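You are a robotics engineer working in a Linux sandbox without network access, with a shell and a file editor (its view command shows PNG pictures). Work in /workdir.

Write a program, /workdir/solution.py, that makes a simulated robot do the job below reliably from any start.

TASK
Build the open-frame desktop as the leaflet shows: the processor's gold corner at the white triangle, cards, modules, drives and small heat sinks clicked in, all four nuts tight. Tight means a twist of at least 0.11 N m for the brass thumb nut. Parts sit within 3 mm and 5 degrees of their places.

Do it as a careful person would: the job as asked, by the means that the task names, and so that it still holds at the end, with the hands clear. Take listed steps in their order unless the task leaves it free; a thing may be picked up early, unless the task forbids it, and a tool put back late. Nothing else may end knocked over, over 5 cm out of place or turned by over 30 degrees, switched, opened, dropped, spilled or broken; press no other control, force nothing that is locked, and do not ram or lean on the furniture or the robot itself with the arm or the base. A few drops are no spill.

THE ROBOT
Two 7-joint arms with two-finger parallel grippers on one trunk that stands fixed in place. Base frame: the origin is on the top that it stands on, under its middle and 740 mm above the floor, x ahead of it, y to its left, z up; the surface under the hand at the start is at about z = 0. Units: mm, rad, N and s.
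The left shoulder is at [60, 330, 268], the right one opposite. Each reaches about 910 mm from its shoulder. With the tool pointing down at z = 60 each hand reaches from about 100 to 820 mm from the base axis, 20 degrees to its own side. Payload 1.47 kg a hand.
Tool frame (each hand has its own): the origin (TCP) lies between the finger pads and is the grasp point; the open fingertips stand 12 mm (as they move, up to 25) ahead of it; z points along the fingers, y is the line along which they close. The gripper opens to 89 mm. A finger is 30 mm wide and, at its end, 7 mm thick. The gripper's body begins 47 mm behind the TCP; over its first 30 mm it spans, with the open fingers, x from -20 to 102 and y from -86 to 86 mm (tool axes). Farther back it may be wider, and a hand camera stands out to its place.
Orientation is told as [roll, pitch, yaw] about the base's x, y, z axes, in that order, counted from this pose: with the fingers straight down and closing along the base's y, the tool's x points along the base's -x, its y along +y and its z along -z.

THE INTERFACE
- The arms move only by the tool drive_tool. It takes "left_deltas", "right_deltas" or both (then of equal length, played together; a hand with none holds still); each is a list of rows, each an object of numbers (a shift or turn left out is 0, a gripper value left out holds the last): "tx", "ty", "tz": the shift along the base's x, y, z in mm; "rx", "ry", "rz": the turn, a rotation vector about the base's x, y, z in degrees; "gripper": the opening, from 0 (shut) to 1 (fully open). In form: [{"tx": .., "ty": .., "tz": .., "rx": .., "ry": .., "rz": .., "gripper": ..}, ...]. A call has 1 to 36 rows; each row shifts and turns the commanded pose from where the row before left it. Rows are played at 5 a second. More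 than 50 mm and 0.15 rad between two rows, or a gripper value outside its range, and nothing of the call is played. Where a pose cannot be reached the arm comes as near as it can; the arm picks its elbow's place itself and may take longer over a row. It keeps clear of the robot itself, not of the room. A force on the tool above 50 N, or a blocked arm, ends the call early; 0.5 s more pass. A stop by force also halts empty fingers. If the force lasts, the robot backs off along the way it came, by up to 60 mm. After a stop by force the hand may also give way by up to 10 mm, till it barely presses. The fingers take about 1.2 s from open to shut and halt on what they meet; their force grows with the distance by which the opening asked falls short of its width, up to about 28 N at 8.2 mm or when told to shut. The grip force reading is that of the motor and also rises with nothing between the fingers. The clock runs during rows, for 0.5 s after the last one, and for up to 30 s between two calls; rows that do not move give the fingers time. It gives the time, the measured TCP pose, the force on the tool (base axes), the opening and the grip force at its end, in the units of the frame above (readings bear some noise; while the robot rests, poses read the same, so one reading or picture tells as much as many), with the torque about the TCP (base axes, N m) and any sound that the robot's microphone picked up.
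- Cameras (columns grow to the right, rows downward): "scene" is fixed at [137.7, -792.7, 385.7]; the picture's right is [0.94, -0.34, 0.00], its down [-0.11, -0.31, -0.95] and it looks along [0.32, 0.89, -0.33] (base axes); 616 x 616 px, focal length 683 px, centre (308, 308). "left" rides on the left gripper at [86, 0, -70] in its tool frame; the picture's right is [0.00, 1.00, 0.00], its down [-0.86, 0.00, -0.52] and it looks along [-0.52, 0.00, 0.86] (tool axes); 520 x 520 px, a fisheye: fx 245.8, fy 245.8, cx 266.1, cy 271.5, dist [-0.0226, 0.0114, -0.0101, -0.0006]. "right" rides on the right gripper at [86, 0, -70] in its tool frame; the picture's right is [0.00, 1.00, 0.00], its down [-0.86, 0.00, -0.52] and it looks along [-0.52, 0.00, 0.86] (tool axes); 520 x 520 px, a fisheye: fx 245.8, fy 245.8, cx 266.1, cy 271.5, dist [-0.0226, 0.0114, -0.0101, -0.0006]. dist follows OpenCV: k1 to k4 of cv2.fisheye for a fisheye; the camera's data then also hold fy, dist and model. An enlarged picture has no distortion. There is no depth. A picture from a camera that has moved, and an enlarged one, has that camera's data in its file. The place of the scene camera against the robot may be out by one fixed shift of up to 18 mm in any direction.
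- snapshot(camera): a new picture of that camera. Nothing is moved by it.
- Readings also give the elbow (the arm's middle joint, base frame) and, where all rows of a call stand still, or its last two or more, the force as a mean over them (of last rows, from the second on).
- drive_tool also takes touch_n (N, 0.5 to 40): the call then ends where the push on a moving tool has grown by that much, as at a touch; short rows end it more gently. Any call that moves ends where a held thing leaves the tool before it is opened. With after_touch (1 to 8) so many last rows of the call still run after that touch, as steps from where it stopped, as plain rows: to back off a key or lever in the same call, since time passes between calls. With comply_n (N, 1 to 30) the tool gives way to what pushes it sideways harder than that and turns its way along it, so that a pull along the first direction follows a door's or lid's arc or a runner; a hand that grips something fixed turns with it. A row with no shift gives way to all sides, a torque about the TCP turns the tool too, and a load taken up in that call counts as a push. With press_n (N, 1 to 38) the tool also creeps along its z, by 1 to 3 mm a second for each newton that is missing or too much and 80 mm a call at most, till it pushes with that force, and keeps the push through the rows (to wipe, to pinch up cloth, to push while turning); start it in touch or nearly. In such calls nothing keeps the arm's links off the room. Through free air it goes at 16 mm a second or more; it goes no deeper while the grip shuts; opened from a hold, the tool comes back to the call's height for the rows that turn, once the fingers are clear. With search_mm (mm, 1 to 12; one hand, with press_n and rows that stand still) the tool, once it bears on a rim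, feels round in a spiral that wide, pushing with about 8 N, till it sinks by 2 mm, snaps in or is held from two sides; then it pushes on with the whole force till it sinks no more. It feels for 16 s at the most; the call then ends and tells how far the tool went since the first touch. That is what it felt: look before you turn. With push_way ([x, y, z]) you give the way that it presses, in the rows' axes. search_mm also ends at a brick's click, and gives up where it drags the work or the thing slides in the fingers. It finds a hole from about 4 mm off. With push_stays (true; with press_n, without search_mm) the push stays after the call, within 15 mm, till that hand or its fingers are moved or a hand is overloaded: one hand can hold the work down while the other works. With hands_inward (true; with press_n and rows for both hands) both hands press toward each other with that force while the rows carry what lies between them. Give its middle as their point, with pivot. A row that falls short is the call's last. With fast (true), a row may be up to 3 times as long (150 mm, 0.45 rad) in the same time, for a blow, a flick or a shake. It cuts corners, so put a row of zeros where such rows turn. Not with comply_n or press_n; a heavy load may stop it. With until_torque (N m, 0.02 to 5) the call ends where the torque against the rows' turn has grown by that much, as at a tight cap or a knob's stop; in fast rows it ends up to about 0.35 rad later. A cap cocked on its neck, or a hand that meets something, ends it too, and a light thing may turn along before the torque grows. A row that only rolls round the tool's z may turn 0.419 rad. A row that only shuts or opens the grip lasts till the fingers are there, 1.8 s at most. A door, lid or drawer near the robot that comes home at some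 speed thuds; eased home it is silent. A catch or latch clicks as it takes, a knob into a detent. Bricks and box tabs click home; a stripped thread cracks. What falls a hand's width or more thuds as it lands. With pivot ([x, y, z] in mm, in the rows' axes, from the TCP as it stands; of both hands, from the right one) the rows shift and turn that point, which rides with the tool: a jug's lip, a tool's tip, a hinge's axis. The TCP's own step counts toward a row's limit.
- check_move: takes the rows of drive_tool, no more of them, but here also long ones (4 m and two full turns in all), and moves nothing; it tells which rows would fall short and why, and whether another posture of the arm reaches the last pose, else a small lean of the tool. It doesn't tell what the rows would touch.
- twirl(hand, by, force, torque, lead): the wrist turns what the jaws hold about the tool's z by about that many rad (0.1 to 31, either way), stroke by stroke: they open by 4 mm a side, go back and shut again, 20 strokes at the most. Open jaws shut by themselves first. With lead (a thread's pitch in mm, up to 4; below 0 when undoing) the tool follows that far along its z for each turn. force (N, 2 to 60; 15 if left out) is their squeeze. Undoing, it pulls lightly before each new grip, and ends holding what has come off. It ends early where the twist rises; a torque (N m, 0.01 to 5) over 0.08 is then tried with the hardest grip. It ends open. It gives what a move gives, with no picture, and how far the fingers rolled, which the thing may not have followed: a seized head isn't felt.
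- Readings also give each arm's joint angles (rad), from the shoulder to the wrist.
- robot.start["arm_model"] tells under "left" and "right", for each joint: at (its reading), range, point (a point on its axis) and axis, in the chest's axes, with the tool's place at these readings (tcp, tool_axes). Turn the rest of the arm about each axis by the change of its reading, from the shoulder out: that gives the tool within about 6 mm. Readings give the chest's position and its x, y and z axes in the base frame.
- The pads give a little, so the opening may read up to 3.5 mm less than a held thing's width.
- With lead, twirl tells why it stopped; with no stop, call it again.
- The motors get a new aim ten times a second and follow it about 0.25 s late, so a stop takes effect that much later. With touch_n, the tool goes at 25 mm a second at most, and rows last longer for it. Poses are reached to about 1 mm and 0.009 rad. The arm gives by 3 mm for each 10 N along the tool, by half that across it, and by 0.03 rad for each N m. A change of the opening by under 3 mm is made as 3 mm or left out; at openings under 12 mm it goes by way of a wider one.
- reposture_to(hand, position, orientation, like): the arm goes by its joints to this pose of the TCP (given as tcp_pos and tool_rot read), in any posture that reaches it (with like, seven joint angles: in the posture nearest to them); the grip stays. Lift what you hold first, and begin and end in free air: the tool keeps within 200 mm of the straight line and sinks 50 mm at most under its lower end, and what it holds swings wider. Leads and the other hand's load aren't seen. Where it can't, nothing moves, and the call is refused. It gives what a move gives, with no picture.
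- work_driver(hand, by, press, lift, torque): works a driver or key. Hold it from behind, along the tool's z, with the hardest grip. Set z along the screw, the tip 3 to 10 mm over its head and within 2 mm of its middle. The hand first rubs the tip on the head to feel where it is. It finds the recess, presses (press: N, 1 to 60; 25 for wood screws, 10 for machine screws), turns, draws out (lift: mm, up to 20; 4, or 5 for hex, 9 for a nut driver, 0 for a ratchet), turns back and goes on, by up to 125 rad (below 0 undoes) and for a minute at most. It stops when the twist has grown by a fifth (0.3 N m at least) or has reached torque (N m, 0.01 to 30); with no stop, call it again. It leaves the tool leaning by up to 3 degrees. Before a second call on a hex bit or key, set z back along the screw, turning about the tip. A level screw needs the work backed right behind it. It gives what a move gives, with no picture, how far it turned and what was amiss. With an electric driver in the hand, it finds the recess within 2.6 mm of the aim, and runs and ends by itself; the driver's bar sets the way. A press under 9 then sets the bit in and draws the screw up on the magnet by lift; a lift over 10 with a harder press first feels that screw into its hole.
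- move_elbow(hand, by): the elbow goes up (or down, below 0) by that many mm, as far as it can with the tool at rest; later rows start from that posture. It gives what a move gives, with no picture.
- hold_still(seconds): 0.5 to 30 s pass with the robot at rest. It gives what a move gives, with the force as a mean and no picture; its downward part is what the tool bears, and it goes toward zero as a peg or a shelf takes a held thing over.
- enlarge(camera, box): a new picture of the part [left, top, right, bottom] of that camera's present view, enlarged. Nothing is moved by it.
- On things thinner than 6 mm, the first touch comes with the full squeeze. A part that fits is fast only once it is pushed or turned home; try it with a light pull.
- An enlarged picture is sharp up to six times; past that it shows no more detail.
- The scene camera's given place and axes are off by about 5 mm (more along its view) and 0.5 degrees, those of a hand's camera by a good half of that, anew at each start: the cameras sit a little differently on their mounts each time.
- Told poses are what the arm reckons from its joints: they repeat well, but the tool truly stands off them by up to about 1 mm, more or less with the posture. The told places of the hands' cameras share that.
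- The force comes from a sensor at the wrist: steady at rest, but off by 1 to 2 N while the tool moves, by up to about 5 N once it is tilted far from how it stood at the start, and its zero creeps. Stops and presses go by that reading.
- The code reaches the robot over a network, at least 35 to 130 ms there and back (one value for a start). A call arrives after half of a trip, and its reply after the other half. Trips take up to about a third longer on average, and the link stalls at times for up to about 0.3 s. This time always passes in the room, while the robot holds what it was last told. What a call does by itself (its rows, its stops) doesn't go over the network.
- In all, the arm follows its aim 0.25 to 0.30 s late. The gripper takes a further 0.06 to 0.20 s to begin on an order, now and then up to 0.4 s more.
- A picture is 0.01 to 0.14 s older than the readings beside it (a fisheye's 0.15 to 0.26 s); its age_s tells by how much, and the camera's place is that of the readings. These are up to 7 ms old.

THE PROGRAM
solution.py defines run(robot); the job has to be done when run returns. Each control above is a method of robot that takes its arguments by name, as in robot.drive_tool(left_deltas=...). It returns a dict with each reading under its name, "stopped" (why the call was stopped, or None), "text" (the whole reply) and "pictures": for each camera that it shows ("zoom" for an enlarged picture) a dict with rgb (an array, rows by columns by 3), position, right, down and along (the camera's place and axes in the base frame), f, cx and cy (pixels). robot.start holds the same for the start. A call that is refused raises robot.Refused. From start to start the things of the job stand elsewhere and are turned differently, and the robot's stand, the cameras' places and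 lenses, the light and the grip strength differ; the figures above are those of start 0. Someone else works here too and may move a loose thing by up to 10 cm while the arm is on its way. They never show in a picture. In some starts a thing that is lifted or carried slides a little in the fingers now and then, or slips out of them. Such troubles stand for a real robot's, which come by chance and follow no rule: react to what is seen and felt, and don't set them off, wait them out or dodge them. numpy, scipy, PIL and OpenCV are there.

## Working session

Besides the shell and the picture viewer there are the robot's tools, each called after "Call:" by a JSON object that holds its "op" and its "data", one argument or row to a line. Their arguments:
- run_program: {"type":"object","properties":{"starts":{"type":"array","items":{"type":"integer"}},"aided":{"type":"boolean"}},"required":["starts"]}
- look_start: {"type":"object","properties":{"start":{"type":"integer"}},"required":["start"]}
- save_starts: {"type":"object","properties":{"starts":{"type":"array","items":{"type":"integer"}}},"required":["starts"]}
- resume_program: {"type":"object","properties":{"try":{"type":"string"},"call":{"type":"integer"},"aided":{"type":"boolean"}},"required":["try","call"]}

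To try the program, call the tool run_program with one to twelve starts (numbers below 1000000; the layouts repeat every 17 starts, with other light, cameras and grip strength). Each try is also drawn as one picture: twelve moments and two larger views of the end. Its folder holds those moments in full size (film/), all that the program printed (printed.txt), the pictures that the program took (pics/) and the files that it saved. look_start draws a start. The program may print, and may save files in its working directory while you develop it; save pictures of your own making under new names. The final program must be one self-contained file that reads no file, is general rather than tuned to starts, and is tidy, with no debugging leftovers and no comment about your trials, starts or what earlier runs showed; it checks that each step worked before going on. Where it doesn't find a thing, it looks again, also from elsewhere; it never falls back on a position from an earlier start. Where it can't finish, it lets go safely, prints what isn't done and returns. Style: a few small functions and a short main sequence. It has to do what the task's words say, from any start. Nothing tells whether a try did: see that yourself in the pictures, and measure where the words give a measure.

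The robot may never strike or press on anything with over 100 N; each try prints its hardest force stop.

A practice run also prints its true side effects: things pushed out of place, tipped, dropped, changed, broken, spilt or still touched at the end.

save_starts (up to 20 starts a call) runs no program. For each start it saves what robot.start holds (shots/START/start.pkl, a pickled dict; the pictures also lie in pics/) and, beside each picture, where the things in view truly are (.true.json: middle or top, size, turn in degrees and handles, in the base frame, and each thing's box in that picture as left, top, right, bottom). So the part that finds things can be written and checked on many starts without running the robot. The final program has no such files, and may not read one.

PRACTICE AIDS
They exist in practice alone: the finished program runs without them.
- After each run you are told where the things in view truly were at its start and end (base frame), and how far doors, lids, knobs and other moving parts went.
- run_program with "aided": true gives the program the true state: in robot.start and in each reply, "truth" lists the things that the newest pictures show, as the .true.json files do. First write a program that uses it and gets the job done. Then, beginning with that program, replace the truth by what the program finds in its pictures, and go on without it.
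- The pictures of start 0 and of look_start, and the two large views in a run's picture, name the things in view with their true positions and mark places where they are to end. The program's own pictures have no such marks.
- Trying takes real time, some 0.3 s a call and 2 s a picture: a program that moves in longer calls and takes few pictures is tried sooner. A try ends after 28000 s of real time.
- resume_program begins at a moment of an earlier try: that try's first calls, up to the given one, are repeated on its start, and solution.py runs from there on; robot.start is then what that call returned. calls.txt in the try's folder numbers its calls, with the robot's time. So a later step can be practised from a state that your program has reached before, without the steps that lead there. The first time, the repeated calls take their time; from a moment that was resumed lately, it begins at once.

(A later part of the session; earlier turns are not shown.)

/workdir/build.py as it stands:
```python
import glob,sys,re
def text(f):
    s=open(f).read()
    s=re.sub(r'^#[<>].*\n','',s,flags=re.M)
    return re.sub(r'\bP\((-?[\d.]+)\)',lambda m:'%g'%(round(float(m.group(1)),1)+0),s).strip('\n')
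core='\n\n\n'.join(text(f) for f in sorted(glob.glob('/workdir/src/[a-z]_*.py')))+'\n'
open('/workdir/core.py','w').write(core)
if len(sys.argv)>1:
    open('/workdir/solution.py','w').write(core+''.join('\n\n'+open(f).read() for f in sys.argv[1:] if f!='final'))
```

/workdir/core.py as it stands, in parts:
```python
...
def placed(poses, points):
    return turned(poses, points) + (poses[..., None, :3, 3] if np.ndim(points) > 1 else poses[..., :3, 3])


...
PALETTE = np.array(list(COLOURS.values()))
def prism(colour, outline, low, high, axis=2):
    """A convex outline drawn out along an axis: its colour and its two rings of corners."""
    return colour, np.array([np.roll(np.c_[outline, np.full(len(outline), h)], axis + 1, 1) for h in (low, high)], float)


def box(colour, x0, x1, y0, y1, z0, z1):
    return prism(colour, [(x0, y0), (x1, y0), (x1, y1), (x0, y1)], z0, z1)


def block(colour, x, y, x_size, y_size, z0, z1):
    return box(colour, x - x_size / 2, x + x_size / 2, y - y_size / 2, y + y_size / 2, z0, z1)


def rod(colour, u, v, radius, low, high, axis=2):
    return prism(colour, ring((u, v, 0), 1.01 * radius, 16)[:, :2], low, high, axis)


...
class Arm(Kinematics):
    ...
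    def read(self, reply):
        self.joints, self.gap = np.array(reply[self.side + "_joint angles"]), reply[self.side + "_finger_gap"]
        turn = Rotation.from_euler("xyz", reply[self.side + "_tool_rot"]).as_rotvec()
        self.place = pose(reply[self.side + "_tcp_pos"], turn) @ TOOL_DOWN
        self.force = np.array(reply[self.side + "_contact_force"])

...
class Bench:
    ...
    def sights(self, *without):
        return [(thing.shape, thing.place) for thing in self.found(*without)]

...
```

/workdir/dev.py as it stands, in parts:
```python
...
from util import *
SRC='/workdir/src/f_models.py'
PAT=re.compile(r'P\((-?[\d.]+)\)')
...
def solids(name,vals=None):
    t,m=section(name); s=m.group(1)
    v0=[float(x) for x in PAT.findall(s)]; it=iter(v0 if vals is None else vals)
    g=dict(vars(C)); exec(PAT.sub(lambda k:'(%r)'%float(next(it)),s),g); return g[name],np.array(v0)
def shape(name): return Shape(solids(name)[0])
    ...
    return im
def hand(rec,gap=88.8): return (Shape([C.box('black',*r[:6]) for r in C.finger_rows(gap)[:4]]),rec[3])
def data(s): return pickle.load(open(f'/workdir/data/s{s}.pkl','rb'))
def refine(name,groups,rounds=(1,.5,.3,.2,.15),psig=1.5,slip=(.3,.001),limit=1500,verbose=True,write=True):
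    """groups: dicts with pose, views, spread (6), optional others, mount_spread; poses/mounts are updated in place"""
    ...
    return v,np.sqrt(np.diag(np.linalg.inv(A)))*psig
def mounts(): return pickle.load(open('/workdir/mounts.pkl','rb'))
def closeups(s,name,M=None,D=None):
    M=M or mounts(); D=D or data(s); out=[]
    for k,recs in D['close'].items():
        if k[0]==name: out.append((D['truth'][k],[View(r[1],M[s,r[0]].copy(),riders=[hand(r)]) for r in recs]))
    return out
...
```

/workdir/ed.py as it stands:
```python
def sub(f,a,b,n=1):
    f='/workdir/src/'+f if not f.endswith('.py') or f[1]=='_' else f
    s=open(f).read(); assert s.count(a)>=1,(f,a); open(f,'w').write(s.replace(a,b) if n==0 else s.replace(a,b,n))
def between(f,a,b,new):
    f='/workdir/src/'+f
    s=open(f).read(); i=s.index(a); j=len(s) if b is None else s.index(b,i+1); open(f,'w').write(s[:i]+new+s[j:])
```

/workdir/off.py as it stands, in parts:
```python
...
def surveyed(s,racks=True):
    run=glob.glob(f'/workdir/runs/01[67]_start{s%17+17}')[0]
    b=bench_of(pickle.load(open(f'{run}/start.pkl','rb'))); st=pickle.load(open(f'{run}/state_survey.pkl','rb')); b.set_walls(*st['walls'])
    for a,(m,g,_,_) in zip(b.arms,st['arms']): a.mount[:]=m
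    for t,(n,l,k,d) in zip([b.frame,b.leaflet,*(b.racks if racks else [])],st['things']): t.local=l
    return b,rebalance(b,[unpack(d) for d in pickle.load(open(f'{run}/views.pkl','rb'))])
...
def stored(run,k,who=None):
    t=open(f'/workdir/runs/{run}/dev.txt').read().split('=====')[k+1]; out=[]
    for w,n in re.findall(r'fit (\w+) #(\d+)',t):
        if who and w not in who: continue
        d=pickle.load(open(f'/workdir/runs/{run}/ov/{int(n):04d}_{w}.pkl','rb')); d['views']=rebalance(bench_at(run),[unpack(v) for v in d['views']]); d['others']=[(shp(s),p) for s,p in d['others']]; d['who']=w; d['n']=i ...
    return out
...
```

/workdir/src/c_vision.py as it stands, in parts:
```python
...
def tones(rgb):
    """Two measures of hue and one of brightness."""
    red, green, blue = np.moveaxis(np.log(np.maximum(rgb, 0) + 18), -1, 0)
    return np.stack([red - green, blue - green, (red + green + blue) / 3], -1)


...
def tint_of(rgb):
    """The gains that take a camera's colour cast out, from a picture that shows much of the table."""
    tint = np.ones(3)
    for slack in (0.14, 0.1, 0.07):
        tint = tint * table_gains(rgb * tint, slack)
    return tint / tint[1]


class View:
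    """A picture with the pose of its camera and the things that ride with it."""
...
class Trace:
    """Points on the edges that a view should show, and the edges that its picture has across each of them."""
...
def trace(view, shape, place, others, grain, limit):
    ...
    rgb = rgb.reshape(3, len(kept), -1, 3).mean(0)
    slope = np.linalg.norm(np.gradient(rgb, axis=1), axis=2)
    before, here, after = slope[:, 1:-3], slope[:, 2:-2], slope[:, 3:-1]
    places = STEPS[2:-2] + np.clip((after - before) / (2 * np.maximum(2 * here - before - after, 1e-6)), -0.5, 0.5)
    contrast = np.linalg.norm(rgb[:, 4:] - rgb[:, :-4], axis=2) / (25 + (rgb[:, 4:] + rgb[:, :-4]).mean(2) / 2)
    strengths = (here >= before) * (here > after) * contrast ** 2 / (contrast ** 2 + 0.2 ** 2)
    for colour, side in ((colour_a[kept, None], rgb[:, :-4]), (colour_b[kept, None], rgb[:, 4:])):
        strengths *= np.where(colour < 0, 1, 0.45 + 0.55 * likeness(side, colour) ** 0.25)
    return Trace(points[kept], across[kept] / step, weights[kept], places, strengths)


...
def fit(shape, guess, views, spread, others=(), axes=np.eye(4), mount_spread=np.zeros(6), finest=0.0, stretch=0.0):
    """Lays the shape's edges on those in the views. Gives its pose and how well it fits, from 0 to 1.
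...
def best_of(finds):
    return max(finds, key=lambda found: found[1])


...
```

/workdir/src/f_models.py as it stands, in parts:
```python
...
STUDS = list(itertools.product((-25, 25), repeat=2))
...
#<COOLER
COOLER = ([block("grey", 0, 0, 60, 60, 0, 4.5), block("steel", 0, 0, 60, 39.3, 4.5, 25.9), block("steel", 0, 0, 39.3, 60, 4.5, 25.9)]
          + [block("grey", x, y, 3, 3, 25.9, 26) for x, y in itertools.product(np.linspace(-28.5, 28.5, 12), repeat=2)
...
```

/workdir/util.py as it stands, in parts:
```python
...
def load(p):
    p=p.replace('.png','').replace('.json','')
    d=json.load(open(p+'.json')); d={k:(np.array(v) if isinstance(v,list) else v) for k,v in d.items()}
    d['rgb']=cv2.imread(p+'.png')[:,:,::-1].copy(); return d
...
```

View /workdir/v/a.png

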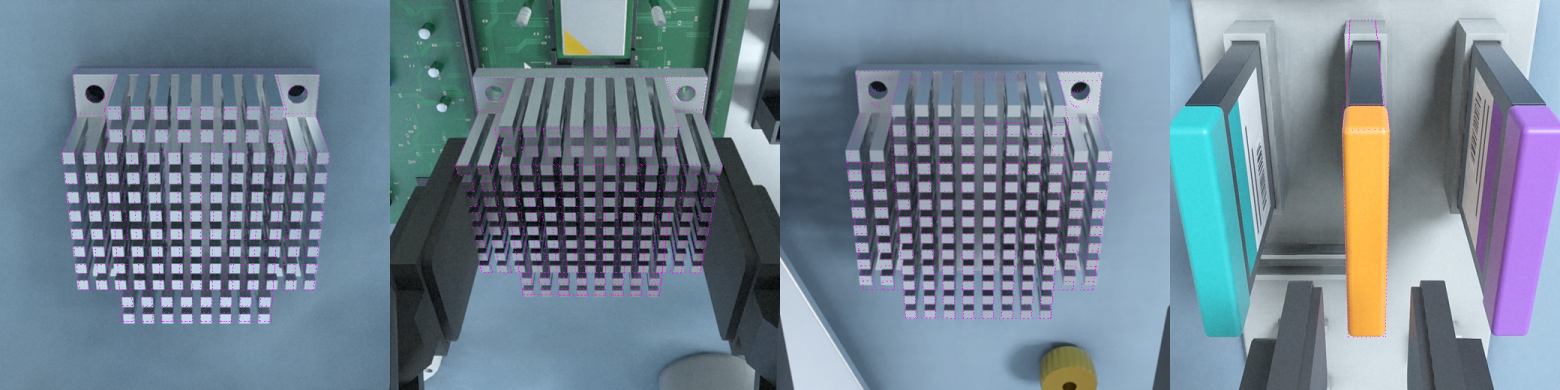

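```bash
cd /workdir && export OMP_NUM_THREADS=1 OPENBLAS_NUM_THREADS=1 && python3 - <<'E'
from ed import *
sub('c_vision.py','''    return Trace(points[kept]''','''    lighter = tones(PALETTE[colour_b, :3])[:, 2] - tones(PALETTE[colour_a, :3])[:, 2]
    marking = (~crease & ~jump & (np.abs(lighter) > 0.45))[kept, None]
    strengths[marking & (lighter[kept, None] * (rgb[:, 4:] - rgb[:, :-4]).sum(2) < 0)] *= 0.2
    return Trace(points[kept]''')
between('f_models.py','COOLER = (','#>','''COOLER = ([block("grey", 0, 0, P(60), P(60), 0, P(4.5))] + [rod("black", x, y, P(2.3), 4.5, 4.9) for x, y in STUDS]
          + [block(colour, 0, 0, *size, z0, z1) for size in ((60, 39.3), (39.3, 60))
             for colour, z0, z1 in (("steel", 4.5, 25.8), ("dark", 25.8, 25.9))]
          + [block("grey", x, y, P(3), P(3), 25.9, P(26.2)) for x, y in itertools.product(np.linspace(P(-28.5), P(28.5), 12), repeat=2)
             if min(abs(x), abs(y)) < 20])
''')
between('f_models.py','#<DRIVE',None,'''#<DRIVE
DRIVE = [block("dark", 0, 0, 2 * P(34.75), 2 * P(5), 0, 91), block("white", 0, 0, 2 * P(29), 10.2, P(22), P(83)), prism("orange", [(s * x, z) for s in (1, -1) for x, z in ((P(34.5), P(90)), (P(34.5), P(104.5)), (P(33), P(106)))[::s]], -P(5.75), P(5.75), 1)]
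#>


def drive(colour):
    return DRIVE[:2] + [(colour, DRIVE[2][1])]
''')
s=open('src/f_models.py').read().replace("[(s * x, z) for s in (1, -1)","[(z, s * x) for s in (1, -1)"); open('src/f_models.py','w').write(s)
s=open('dev.py').read().replace("View(r[1],M[s,r[0]].copy(),riders=[hand(r)])","View(r[1],M[s,r[0]].copy(),tint(s,r[0]),[hand(r)])").replace("def mounts()","""import functools
@functools.lru_cache()
def tint(s,side): return C.tint_of(pickle.load(open(f'/workdir/shots/{s}/start.pkl','rb'))['pictures'][side]['rgb'][:345])
def mounts()""").replace("C.box('black',*r[:6])","C.box('dark',*r[:6])"); open('dev.py','w').write(s)
E
python3 build.py; cat > t5.py <<'E'
import sys
from off import *
np.set_printoptions(linewidth=200,precision=2,suppress=True)
name,k=sys.argv[1],int(sys.argv[2]); G=[]
for s in range(0,17,2):
    b,_=surveyed(s); F=pickle.load(open(f'data/found{s}.pkl','rb'))
    for p,l in zip(b.parts,F): p.local=l
    p=b.parts[k]
    for t,V in closeups(s,p.name):
        o,q=best_of(fit(p.shape,p.place,V,np.array([w,w,.5,.01,.01,.03]),b.sights(p)) for w in (1.5,3,6,10))
        print(s,len(V),'%.2f'%q,(placed(o,p.shape.middle)-t['centre']).round(1),end=' | ')
        if q>.3: G.append(dict(pose=o,views=V,spread=np.array([1,1,.3,.01,.01,.02]),others=b.sights(p)))
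for run in ('014_start0','014_start2'):
    if len(open(f'runs/{run}/dev.txt').read().split('====='))>k+1:
      for d in stored(run,k,('take',)):
        o,q=best_of(fit(p.shape,d['guess'],d['views'],np.array([w,w,.4,.015,.015,.03]),d['others'],stretch=.014) for w in (1.5,3,6)); print(run,'%.2f'%q)
        G.append(dict(pose=o,views=d['views'],spread=np.array([1,1,.3,.01,.01,.02]),others=d['others']))
print(solids(name)[1]); v,sd=refine(name,G,rounds=(.4,.3,.2,.15),psig=.6,write=False,verbose=False); print(v,sd,sep='\n')
E
python3 t5.py COOLER 3 > o1.txt 2>&1 & python3 t5.py DRIVE 16 > o2.txt 2>&1; wait; cat o1.txt o2.txt
```

```text
0 2 0.18 [ 0.  -0.6 -0.7] | 2 2 0.21 [-1.5  0.3 -0.7] | 4 2 0.17 [-1.5 -0.1 -0.7] | 6 2 0.23 [-1.4  0.4 -0.2] | 8 2 0.19 [-1.2 -0.7 -0.4] | 10 2 0.20 [ 0.1 -0.1 -0.6] | 14 2 0.17 [-1.5  0.8 -1. ] | 16 2 0.21 [ 0.   0.9 -0.7] | 014_start0 0.20
014_start2 0.25
[ 60.   60.    4.5   2.3   3.    3.   26.2 -28.5  28.5]
[ 59.84  62.81   3.9    2.3    2.88   2.92  25.93 -27.79  27.88]
[0.13 0.18 0.26 0.07 0.03 0.03 0.04 0.04 0.04]
014_start2 0.56
[ 34.75   5.    29.    22.    83.    34.5   90.    34.5  104.5   33.   106.     5.75   5.75]
[ 35.2    4.7   29.    22.    83.    34.04  90.13  34.34 104.55  32.85 105.81   5.88   5.77]
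[0.3  0.07 0.6  0.6  0.6  0.38 0.58 0.38 0.57 0.23 0.44 0.14 0.14]
```

```bash
cd /workdir; ls; wc -l src/*.py *.py; cat src/a_geometry.py src/b_shapes.py
```

```text
G.pkl
G_COOLER.pkl
G_DRIVE.pkl
G_FAN.pkl
G_FLASH.pkl
G_GRAPHICS.pkl
G_MEMORY.pkl
G_NETWORK.pkl
G_POWER.pkl
G_PROCESSOR.pkl
G_REGULATOR_SINK.pkl
__pycache__
ba.py
ba0.0.pkl
ba0.5.pkl
build.py
core.py
data
dev.py
dev.txt
devlog.py
ed.py
exp.py
exp_all.py
kin0.py
lg.py
lib0.py
mounts.pkl
o1.txt
o2.txt
off.py
ov.py
pics
runs
shots
solution.py
src
start0
t.py
t1.py
t2.py
t3.py
t4.py
t5.py
t6.py
t7.py
tab.py
util.py
v
   144 src/a_geometry.py
   103 src/b_shapes.py
   374 src/c_vision.py
   109 src/d_arm.py
   165 src/e_robot.py
   101 src/f_models.py
   143 src/g_parts.py
    54 src/h_bench.py
   114 src/i_find.py
    94 src/j_plan.py
   121 src/k_work.py
    51 ba.py
     9 build.py
  1510 core.py
    84 dev.py
    77 devlog.py
     6 ed.py
    24 exp.py
    38 exp_all.py
    35 kin0.py
    19 lg.py
    33 lib0.py
    68 off.py
    13 ov.py
  1483 solution.py
    13 t.py
     9 t1.py
    17 t2.py
    19 t3.py
    17 t4.py
    18 t5.py
    25 t6.py
    39 t7.py
    10 tab.py
    41 util.py
  5180 total
"""Builds the open-frame desktop with two arms, their hand cameras and a box model of every part.

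Units are mm, rad and N. Poses are 4 x 4 matrices, often stacked; "a_in_b" is the pose of a in the axes of b.
"""
import contextlib
import copy
import itertools
from dataclasses import dataclass, field
from functools import cached_property, lru_cache

import cv2
import numpy as np
from scipy.spatial import ConvexHull
from scipy.spatial.transform import Rotation

RNG = np.random.default_rng(0)
X, Y, Z = np.eye(3)
DEG = np.pi / 180


class Trouble(Exception):
    """A step that did not work."""


# ---------------------------------------------------------------- geometry

def unit(v):
    return v / np.maximum(np.linalg.norm(v, axis=-1, keepdims=True), 1e-9)


def pose(shift=(0, 0, 0), turn=(0, 0, 0)):
    """Pose from a shift and a rotation vector."""
    shift, turn = np.broadcast_arrays(np.asarray(shift, float), np.asarray(turn, float))
    out = np.zeros(shift.shape[:-1] + (4, 4))
    out[..., :3, :3] = Rotation.from_rotvec(turn.reshape(-1, 3).copy()).as_matrix().reshape(shift.shape + (3,))
    out[..., :3, 3], out[..., 3, 3] = shift, 1
    return out


def pose_of_axes(origin, x, y, z):
    return np.vstack([np.column_stack([x, y, z, origin]), [0, 0, 0, 1]]).astype(float)


def inv(poses):
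    return np.linalg.inv(poses)


def turn_of(poses):
    return Rotation.from_matrix(poses[..., :3, :3].reshape(-1, 3, 3)).as_rotvec().reshape(poses.shape[:-2] + (3,))


def turned(poses, vectors):
    return vectors @ np.swapaxes(poses[..., :3, :3], -1, -2)


def placed(poses, points):
    return turned(poses, points) + (poses[..., None, :3, 3] if np.ndim(points) > 1 else poses[..., :3, 3])


def nudged(poses, steps):
    """Poses shifted along and turned about the outer axes, each about its own origin."""
    out = pose(turn=steps[..., 3:]) @ poses
    out[..., :3, 3] = poses[..., :3, 3] + steps[..., :3]
    return out


def step_between(start, goal):
    """The step by which nudged takes start to goal."""
    return np.concatenate([goal[..., :3, 3] - start[..., :3, 3], turn_of(goal @ inv(start))], -1)


def ring(middle, radius, count=8):
    angles = np.arange(count) * 2 * np.pi / count
    return middle + radius * np.c_[np.cos(angles), np.sin(angles), 0 * angles]


def raised(poses, height):
    return pose(height * Z) @ poses


def backed(tools, distance):
    return tools @ pose(-distance * Z)


@dataclass
class Boxes:
    """Rounded boxes: the poses of their middles (..., n, 4, 4), half sizes (n, 3) and rounding radii (n)."""
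    poses: np.ndarray
    half: np.ndarray
    radius: np.ndarray

    @staticmethod
    def of(rows):
        """From rows of x0, x1, y0, y1, z0, z1 and, if wanted, a radius that is added all round."""
        rows = np.array([tuple(row) + (0,) * (7 - len(row)) for row in rows], float).reshape(-1, 7)
        low, high = rows[:, 0:6:2], rows[:, 1:6:2]
        return Boxes(pose((low + high) / 2), np.abs(high - low) / 2, rows[:, 6])

    def at(self, poses):
        return Boxes(poses[..., None, :, :] @ self.poses, self.half, self.radius)

    def __add__(self, other):
        stack = np.broadcast_shapes(self.poses.shape[:-3], other.poses.shape[:-3])
        poses = [np.broadcast_to(b.poses, stack + b.poses.shape[-3:]) for b in (self, other)]
        return Boxes(np.concatenate(poses, -3), np.vstack([self.half, other.half]), np.r_[self.radius, other.radius])

    def __getitem__(self, which):
        return Boxes(self.poses[..., which, :, :], self.half[which], self.radius[which])

    def extent(self):
        return np.einsum("...nij,nj->...ni", np.abs(self.poses[..., :3, :3]), self.half) + self.radius[:, None]

    def clearance(self, other, limit=30.0):
        """The least gap to the other boxes, up to limit, for each set in the stack; below 0 they overlap."""
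        stack = np.broadcast_shapes(self.poses.shape[:-3], other.poses.shape[:-3])
        count = int(np.prod(stack))
        a, b, a_extent, b_extent = (np.broadcast_to(v, stack + v.shape[-n:]).reshape((count,) + v.shape[-n:]) for v, n in
                                    ((self.poses, 3), (other.poses, 3), (self.extent() + limit, 2), (other.extent(), 2)))
        (a_low, a_high), (b_low, b_high) = ((p[..., :3, 3] - e, p[..., :3, 3] + e) for p, e in ((a, a_extent), (b, b_extent)))
        gaps = np.full(count, float(limit))
        for first in range(0, count if len(self.half) else 0, 200):
            some = slice(first, first + 200)
            s, j = np.nonzero(((b_low[some] < a_high[some].max(1)[:, None]) & (b_high[some] > a_low[some].min(1)[:, None])).all(2))
            s += first
            pairs, i = np.nonzero(((b_low[s, j, None] < a_high[s]) & (b_high[s, j, None] > a_low[s])).all(2))
            s, j = s[pairs], j[pairs]
            np.minimum.at(gaps, s, box_gap(a[s, i], self.half[i], b[s, j], other.half[j]) - self.radius[i] - other.radius[j])
        return gaps.reshape(stack)


def box_gap(a, a_half, b, b_half):
    """The widest gap between paired boxes along their separating axes."""
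    b_axes = np.swapaxes(b[:, :3, :3], 1, 2) @ a[:, :3, :3]
    offset = np.einsum("ni,nij->nj", b[:, :3, 3] - a[:, :3, 3], a[:, :3, :3])
    a_axes = np.broadcast_to(np.eye(3), b_axes.shape)
    near_b = offset
    for _ in range(2):
        near_a = np.clip(near_b, -a_half, a_half)
        along_b = np.clip(np.einsum("nij,nj->ni", b_axes, near_a - offset), -b_half, b_half)
        near_b = offset + np.einsum("ni,nij->nj", along_b, b_axes)
    crossed = np.cross(a_axes[:, :, None], b_axes[:, None]).reshape(-1, 9, 3)
    axes = unit(np.concatenate([a_axes, b_axes, crossed, (near_b - near_a)[:, None]], 1) + 1e-7)
    reach = np.abs(axes) @ a_half[..., None] + np.abs(axes @ np.swapaxes(b_axes, 1, 2)) @ b_half[..., None]
    return (np.abs(axes @ offset[..., None]) - reach)[..., 0].max(1, initial=-np.inf)
# ---------------------------------------------------------------- shapes

# Colours as they show beside the table's blue: red, green, blue, then how far hue and brightness may differ.
COLOURS = {"table": (95, 122, 150, 0.06, 0.4), "grey": (128, 138, 144, 0.07, 0.42), "black": (24, 29, 34, 0.08, 0.45),
           "white": (180, 185, 186, 0.08, 0.42), "dark": (48, 56, 64, 0.07, 0.5), "green": (34, 86, 54, 0.17, 0.42),
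           "gold": (180, 155, 50, 0.22, 0.5), "brass": (112, 90, 30, 0.24, 0.5), "yellow": (100, 95, 26, 0.22, 0.5),
           "red": (145, 32, 29, 0.3, 0.5), "blue": (24, 64, 140, 0.2, 0.5), "orange": (215, 130, 48, 0.2, 0.45),
           "teal": (42, 160, 165, 0.2, 0.45), "purple": (125, 70, 178, 0.18, 0.45), "steel": (85, 95, 104, 0.08, 0.9),
           "ochre": (118, 102, 42, 0.26, 0.55), "any": (110, 120, 125, 0.6, 1.0)}
PALETTE = np.array(list(COLOURS.values()))


def prism(colour, outline, low, high, axis=2):
    """A convex outline drawn out along an axis: its colour and its two rings of corners."""
    return colour, np.array([np.roll(np.c_[outline, np.full(len(outline), h)], axis + 1, 1) for h in (low, high)], float)


def box(colour, x0, x1, y0, y1, z0, z1):
    return prism(colour, [(x0, y0), (x1, y0), (x1, y1), (x0, y1)], z0, z1)


def block(colour, x, y, x_size, y_size, z0, z1):
    return box(colour, x - x_size / 2, x + x_size / 2, y - y_size / 2, y + y_size / 2, z0, z1)


def rod(colour, u, v, radius, low, high, axis=2):
    return prism(colour, ring((u, v, 0), 1.01 * radius, 16)[:, :2], low, high, axis)


def moved(solids, place):
    return [(colour, placed(place, rings)) for colour, rings in solids]


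def bounds(solids):
    """Boxes round the solids, but for mere markings."""
    return Boxes.of(np.c_[rings.min((0, 1)), rings.max((0, 1))].ravel() for _, rings in solids
                    if np.ptp(rings, axis=(0, 1)).min() > 0.6)


class Shape:
    """Convex solids, with points spread over their edges and faces."""

    def __init__(self, solids):
        self.solids = solids
        self.corners = np.vstack([rings.reshape(-1, 3) for _, rings in solids])
        self.low, self.high = self.corners.min(0), self.corners.max(0)
        self.middle, self.radius = (self.low + self.high) / 2, np.linalg.norm(self.high - self.low) / 2
        self.faces, self.first_faces, colours = [], [], []
        for colour, (low, high) in solids:
            self.first_faces.append(len(self.faces))
            self.faces += [low, high] + list(np.stack([low, np.roll(low, 1, 0), np.roll(high, 1, 0), high], 1))
            colours += [list(COLOURS).index(colour)] * (len(low) + 2)
        self.colours = np.array(colours)
        self.owners = np.searchsorted(self.first_faces, np.arange(len(colours)), "right") - 1
        normals = unit(np.array([np.cross(face[1] - face[0], face[2] - face[0]) for face in self.faces]))
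        middles = np.array([face.mean(0) for face in self.faces])
        outward = middles - np.array([rings.mean((0, 1)) for _, rings in solids])[self.owners]
        self.normals = normals * np.sign((normals * outward).sum(1))[:, None]
        self.offsets = (self.normals * middles).sum(1)

    def depth_inside(self, points):
        return -np.maximum.reduceat(points @ self.normals.T - self.offsets, self.first_faces, 1).min(1)

    @cached_property
    def edges(self):
        """Points on the edges, and the edges' directions."""
        ends = np.concatenate([np.stack(pair, 1) for _, (low, high) in self.solids for pair in
                               ((low, np.roll(low, 1, 0)), (high, np.roll(high, 1, 0)), (low, high))])
        shares = np.concatenate([np.repeat((1, 1, 4 / max(4, len(low))), len(low)) for _, (low, _) in self.solids])
        lengths = np.linalg.norm(ends[:, 1] - ends[:, 0], axis=1) * shares
        marks = np.arange(0.3, lengths.sum(), max(np.sqrt(self.radius) / 6, lengths.sum() / 6000))
        which = np.searchsorted(np.cumsum(lengths), marks)
        along = unit(ends[which, 1] - ends[which, 0])
        points = ends[which, 1] - along * ((np.cumsum(lengths)[which] - marks) / shares[which])[:, None]
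        free = self.depth_inside(points) < 0.02
        return points[free], along[free]

    @cached_property
    def skin(self):
        """Points spread evenly over the open surface, and the faces that they lie on."""
        fans = [(k, face[0], face[i], face[i + 1]) for k, face in enumerate(self.faces) for i in range(1, len(face) - 1)]
        faces, a, b, c = (np.array(column) for column in zip(*fans))
        areas = np.linalg.norm(np.cross(b - a, c - a), axis=1)
        which = RNG.choice(len(fans), 2500, p=areas / areas.sum())
        points = (RNG.dirichlet((1, 1, 1), len(which))[..., None] * np.stack([a, b, c], 1)[which]).sum(1)
        free = np.all([self.depth_inside(points + lift * self.normals[faces[which]]) < 0 for lift in (0.3, 2.5)], 0)
        return points[free], faces[which][free]

    def cast(self, origin, rays):
        """How far rays from the origin go till they meet the shape, and the faces that they meet."""
        depths, faces = np.full(len(rays), np.inf), np.zeros(len(rays), int)
        slabs = (np.array([self.low, self.high])[:, None] - origin) / (rays + 1e-12)
        near = np.flatnonzero(slabs.min(0).max(1) <= slabs.max(0).min(1) + 0.01)
        if len(near):
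            rates = self.normals.astype(np.float32) @ rays[near].T.astype(np.float32) + np.float32(1e-12)
            steps = (self.offsets - self.normals @ origin).astype(np.float32)[:, None] / rates
            entries = np.where(rates < 0, steps, np.float32(-1))
            entry = np.maximum.reduceat(entries, self.first_faces)
            leave = np.minimum.reduceat(np.where(rates > 0, steps, np.float32(1e9)), self.first_faces)
            entry[(entry > leave) | (entry < 0)] = np.inf
            depths[near] = entry.min(0)
            faces[near] = ((entries == entry.min(0)) & (self.owners[:, None] == entry.argmin(0))).argmax(0)
        return depths, faces
```

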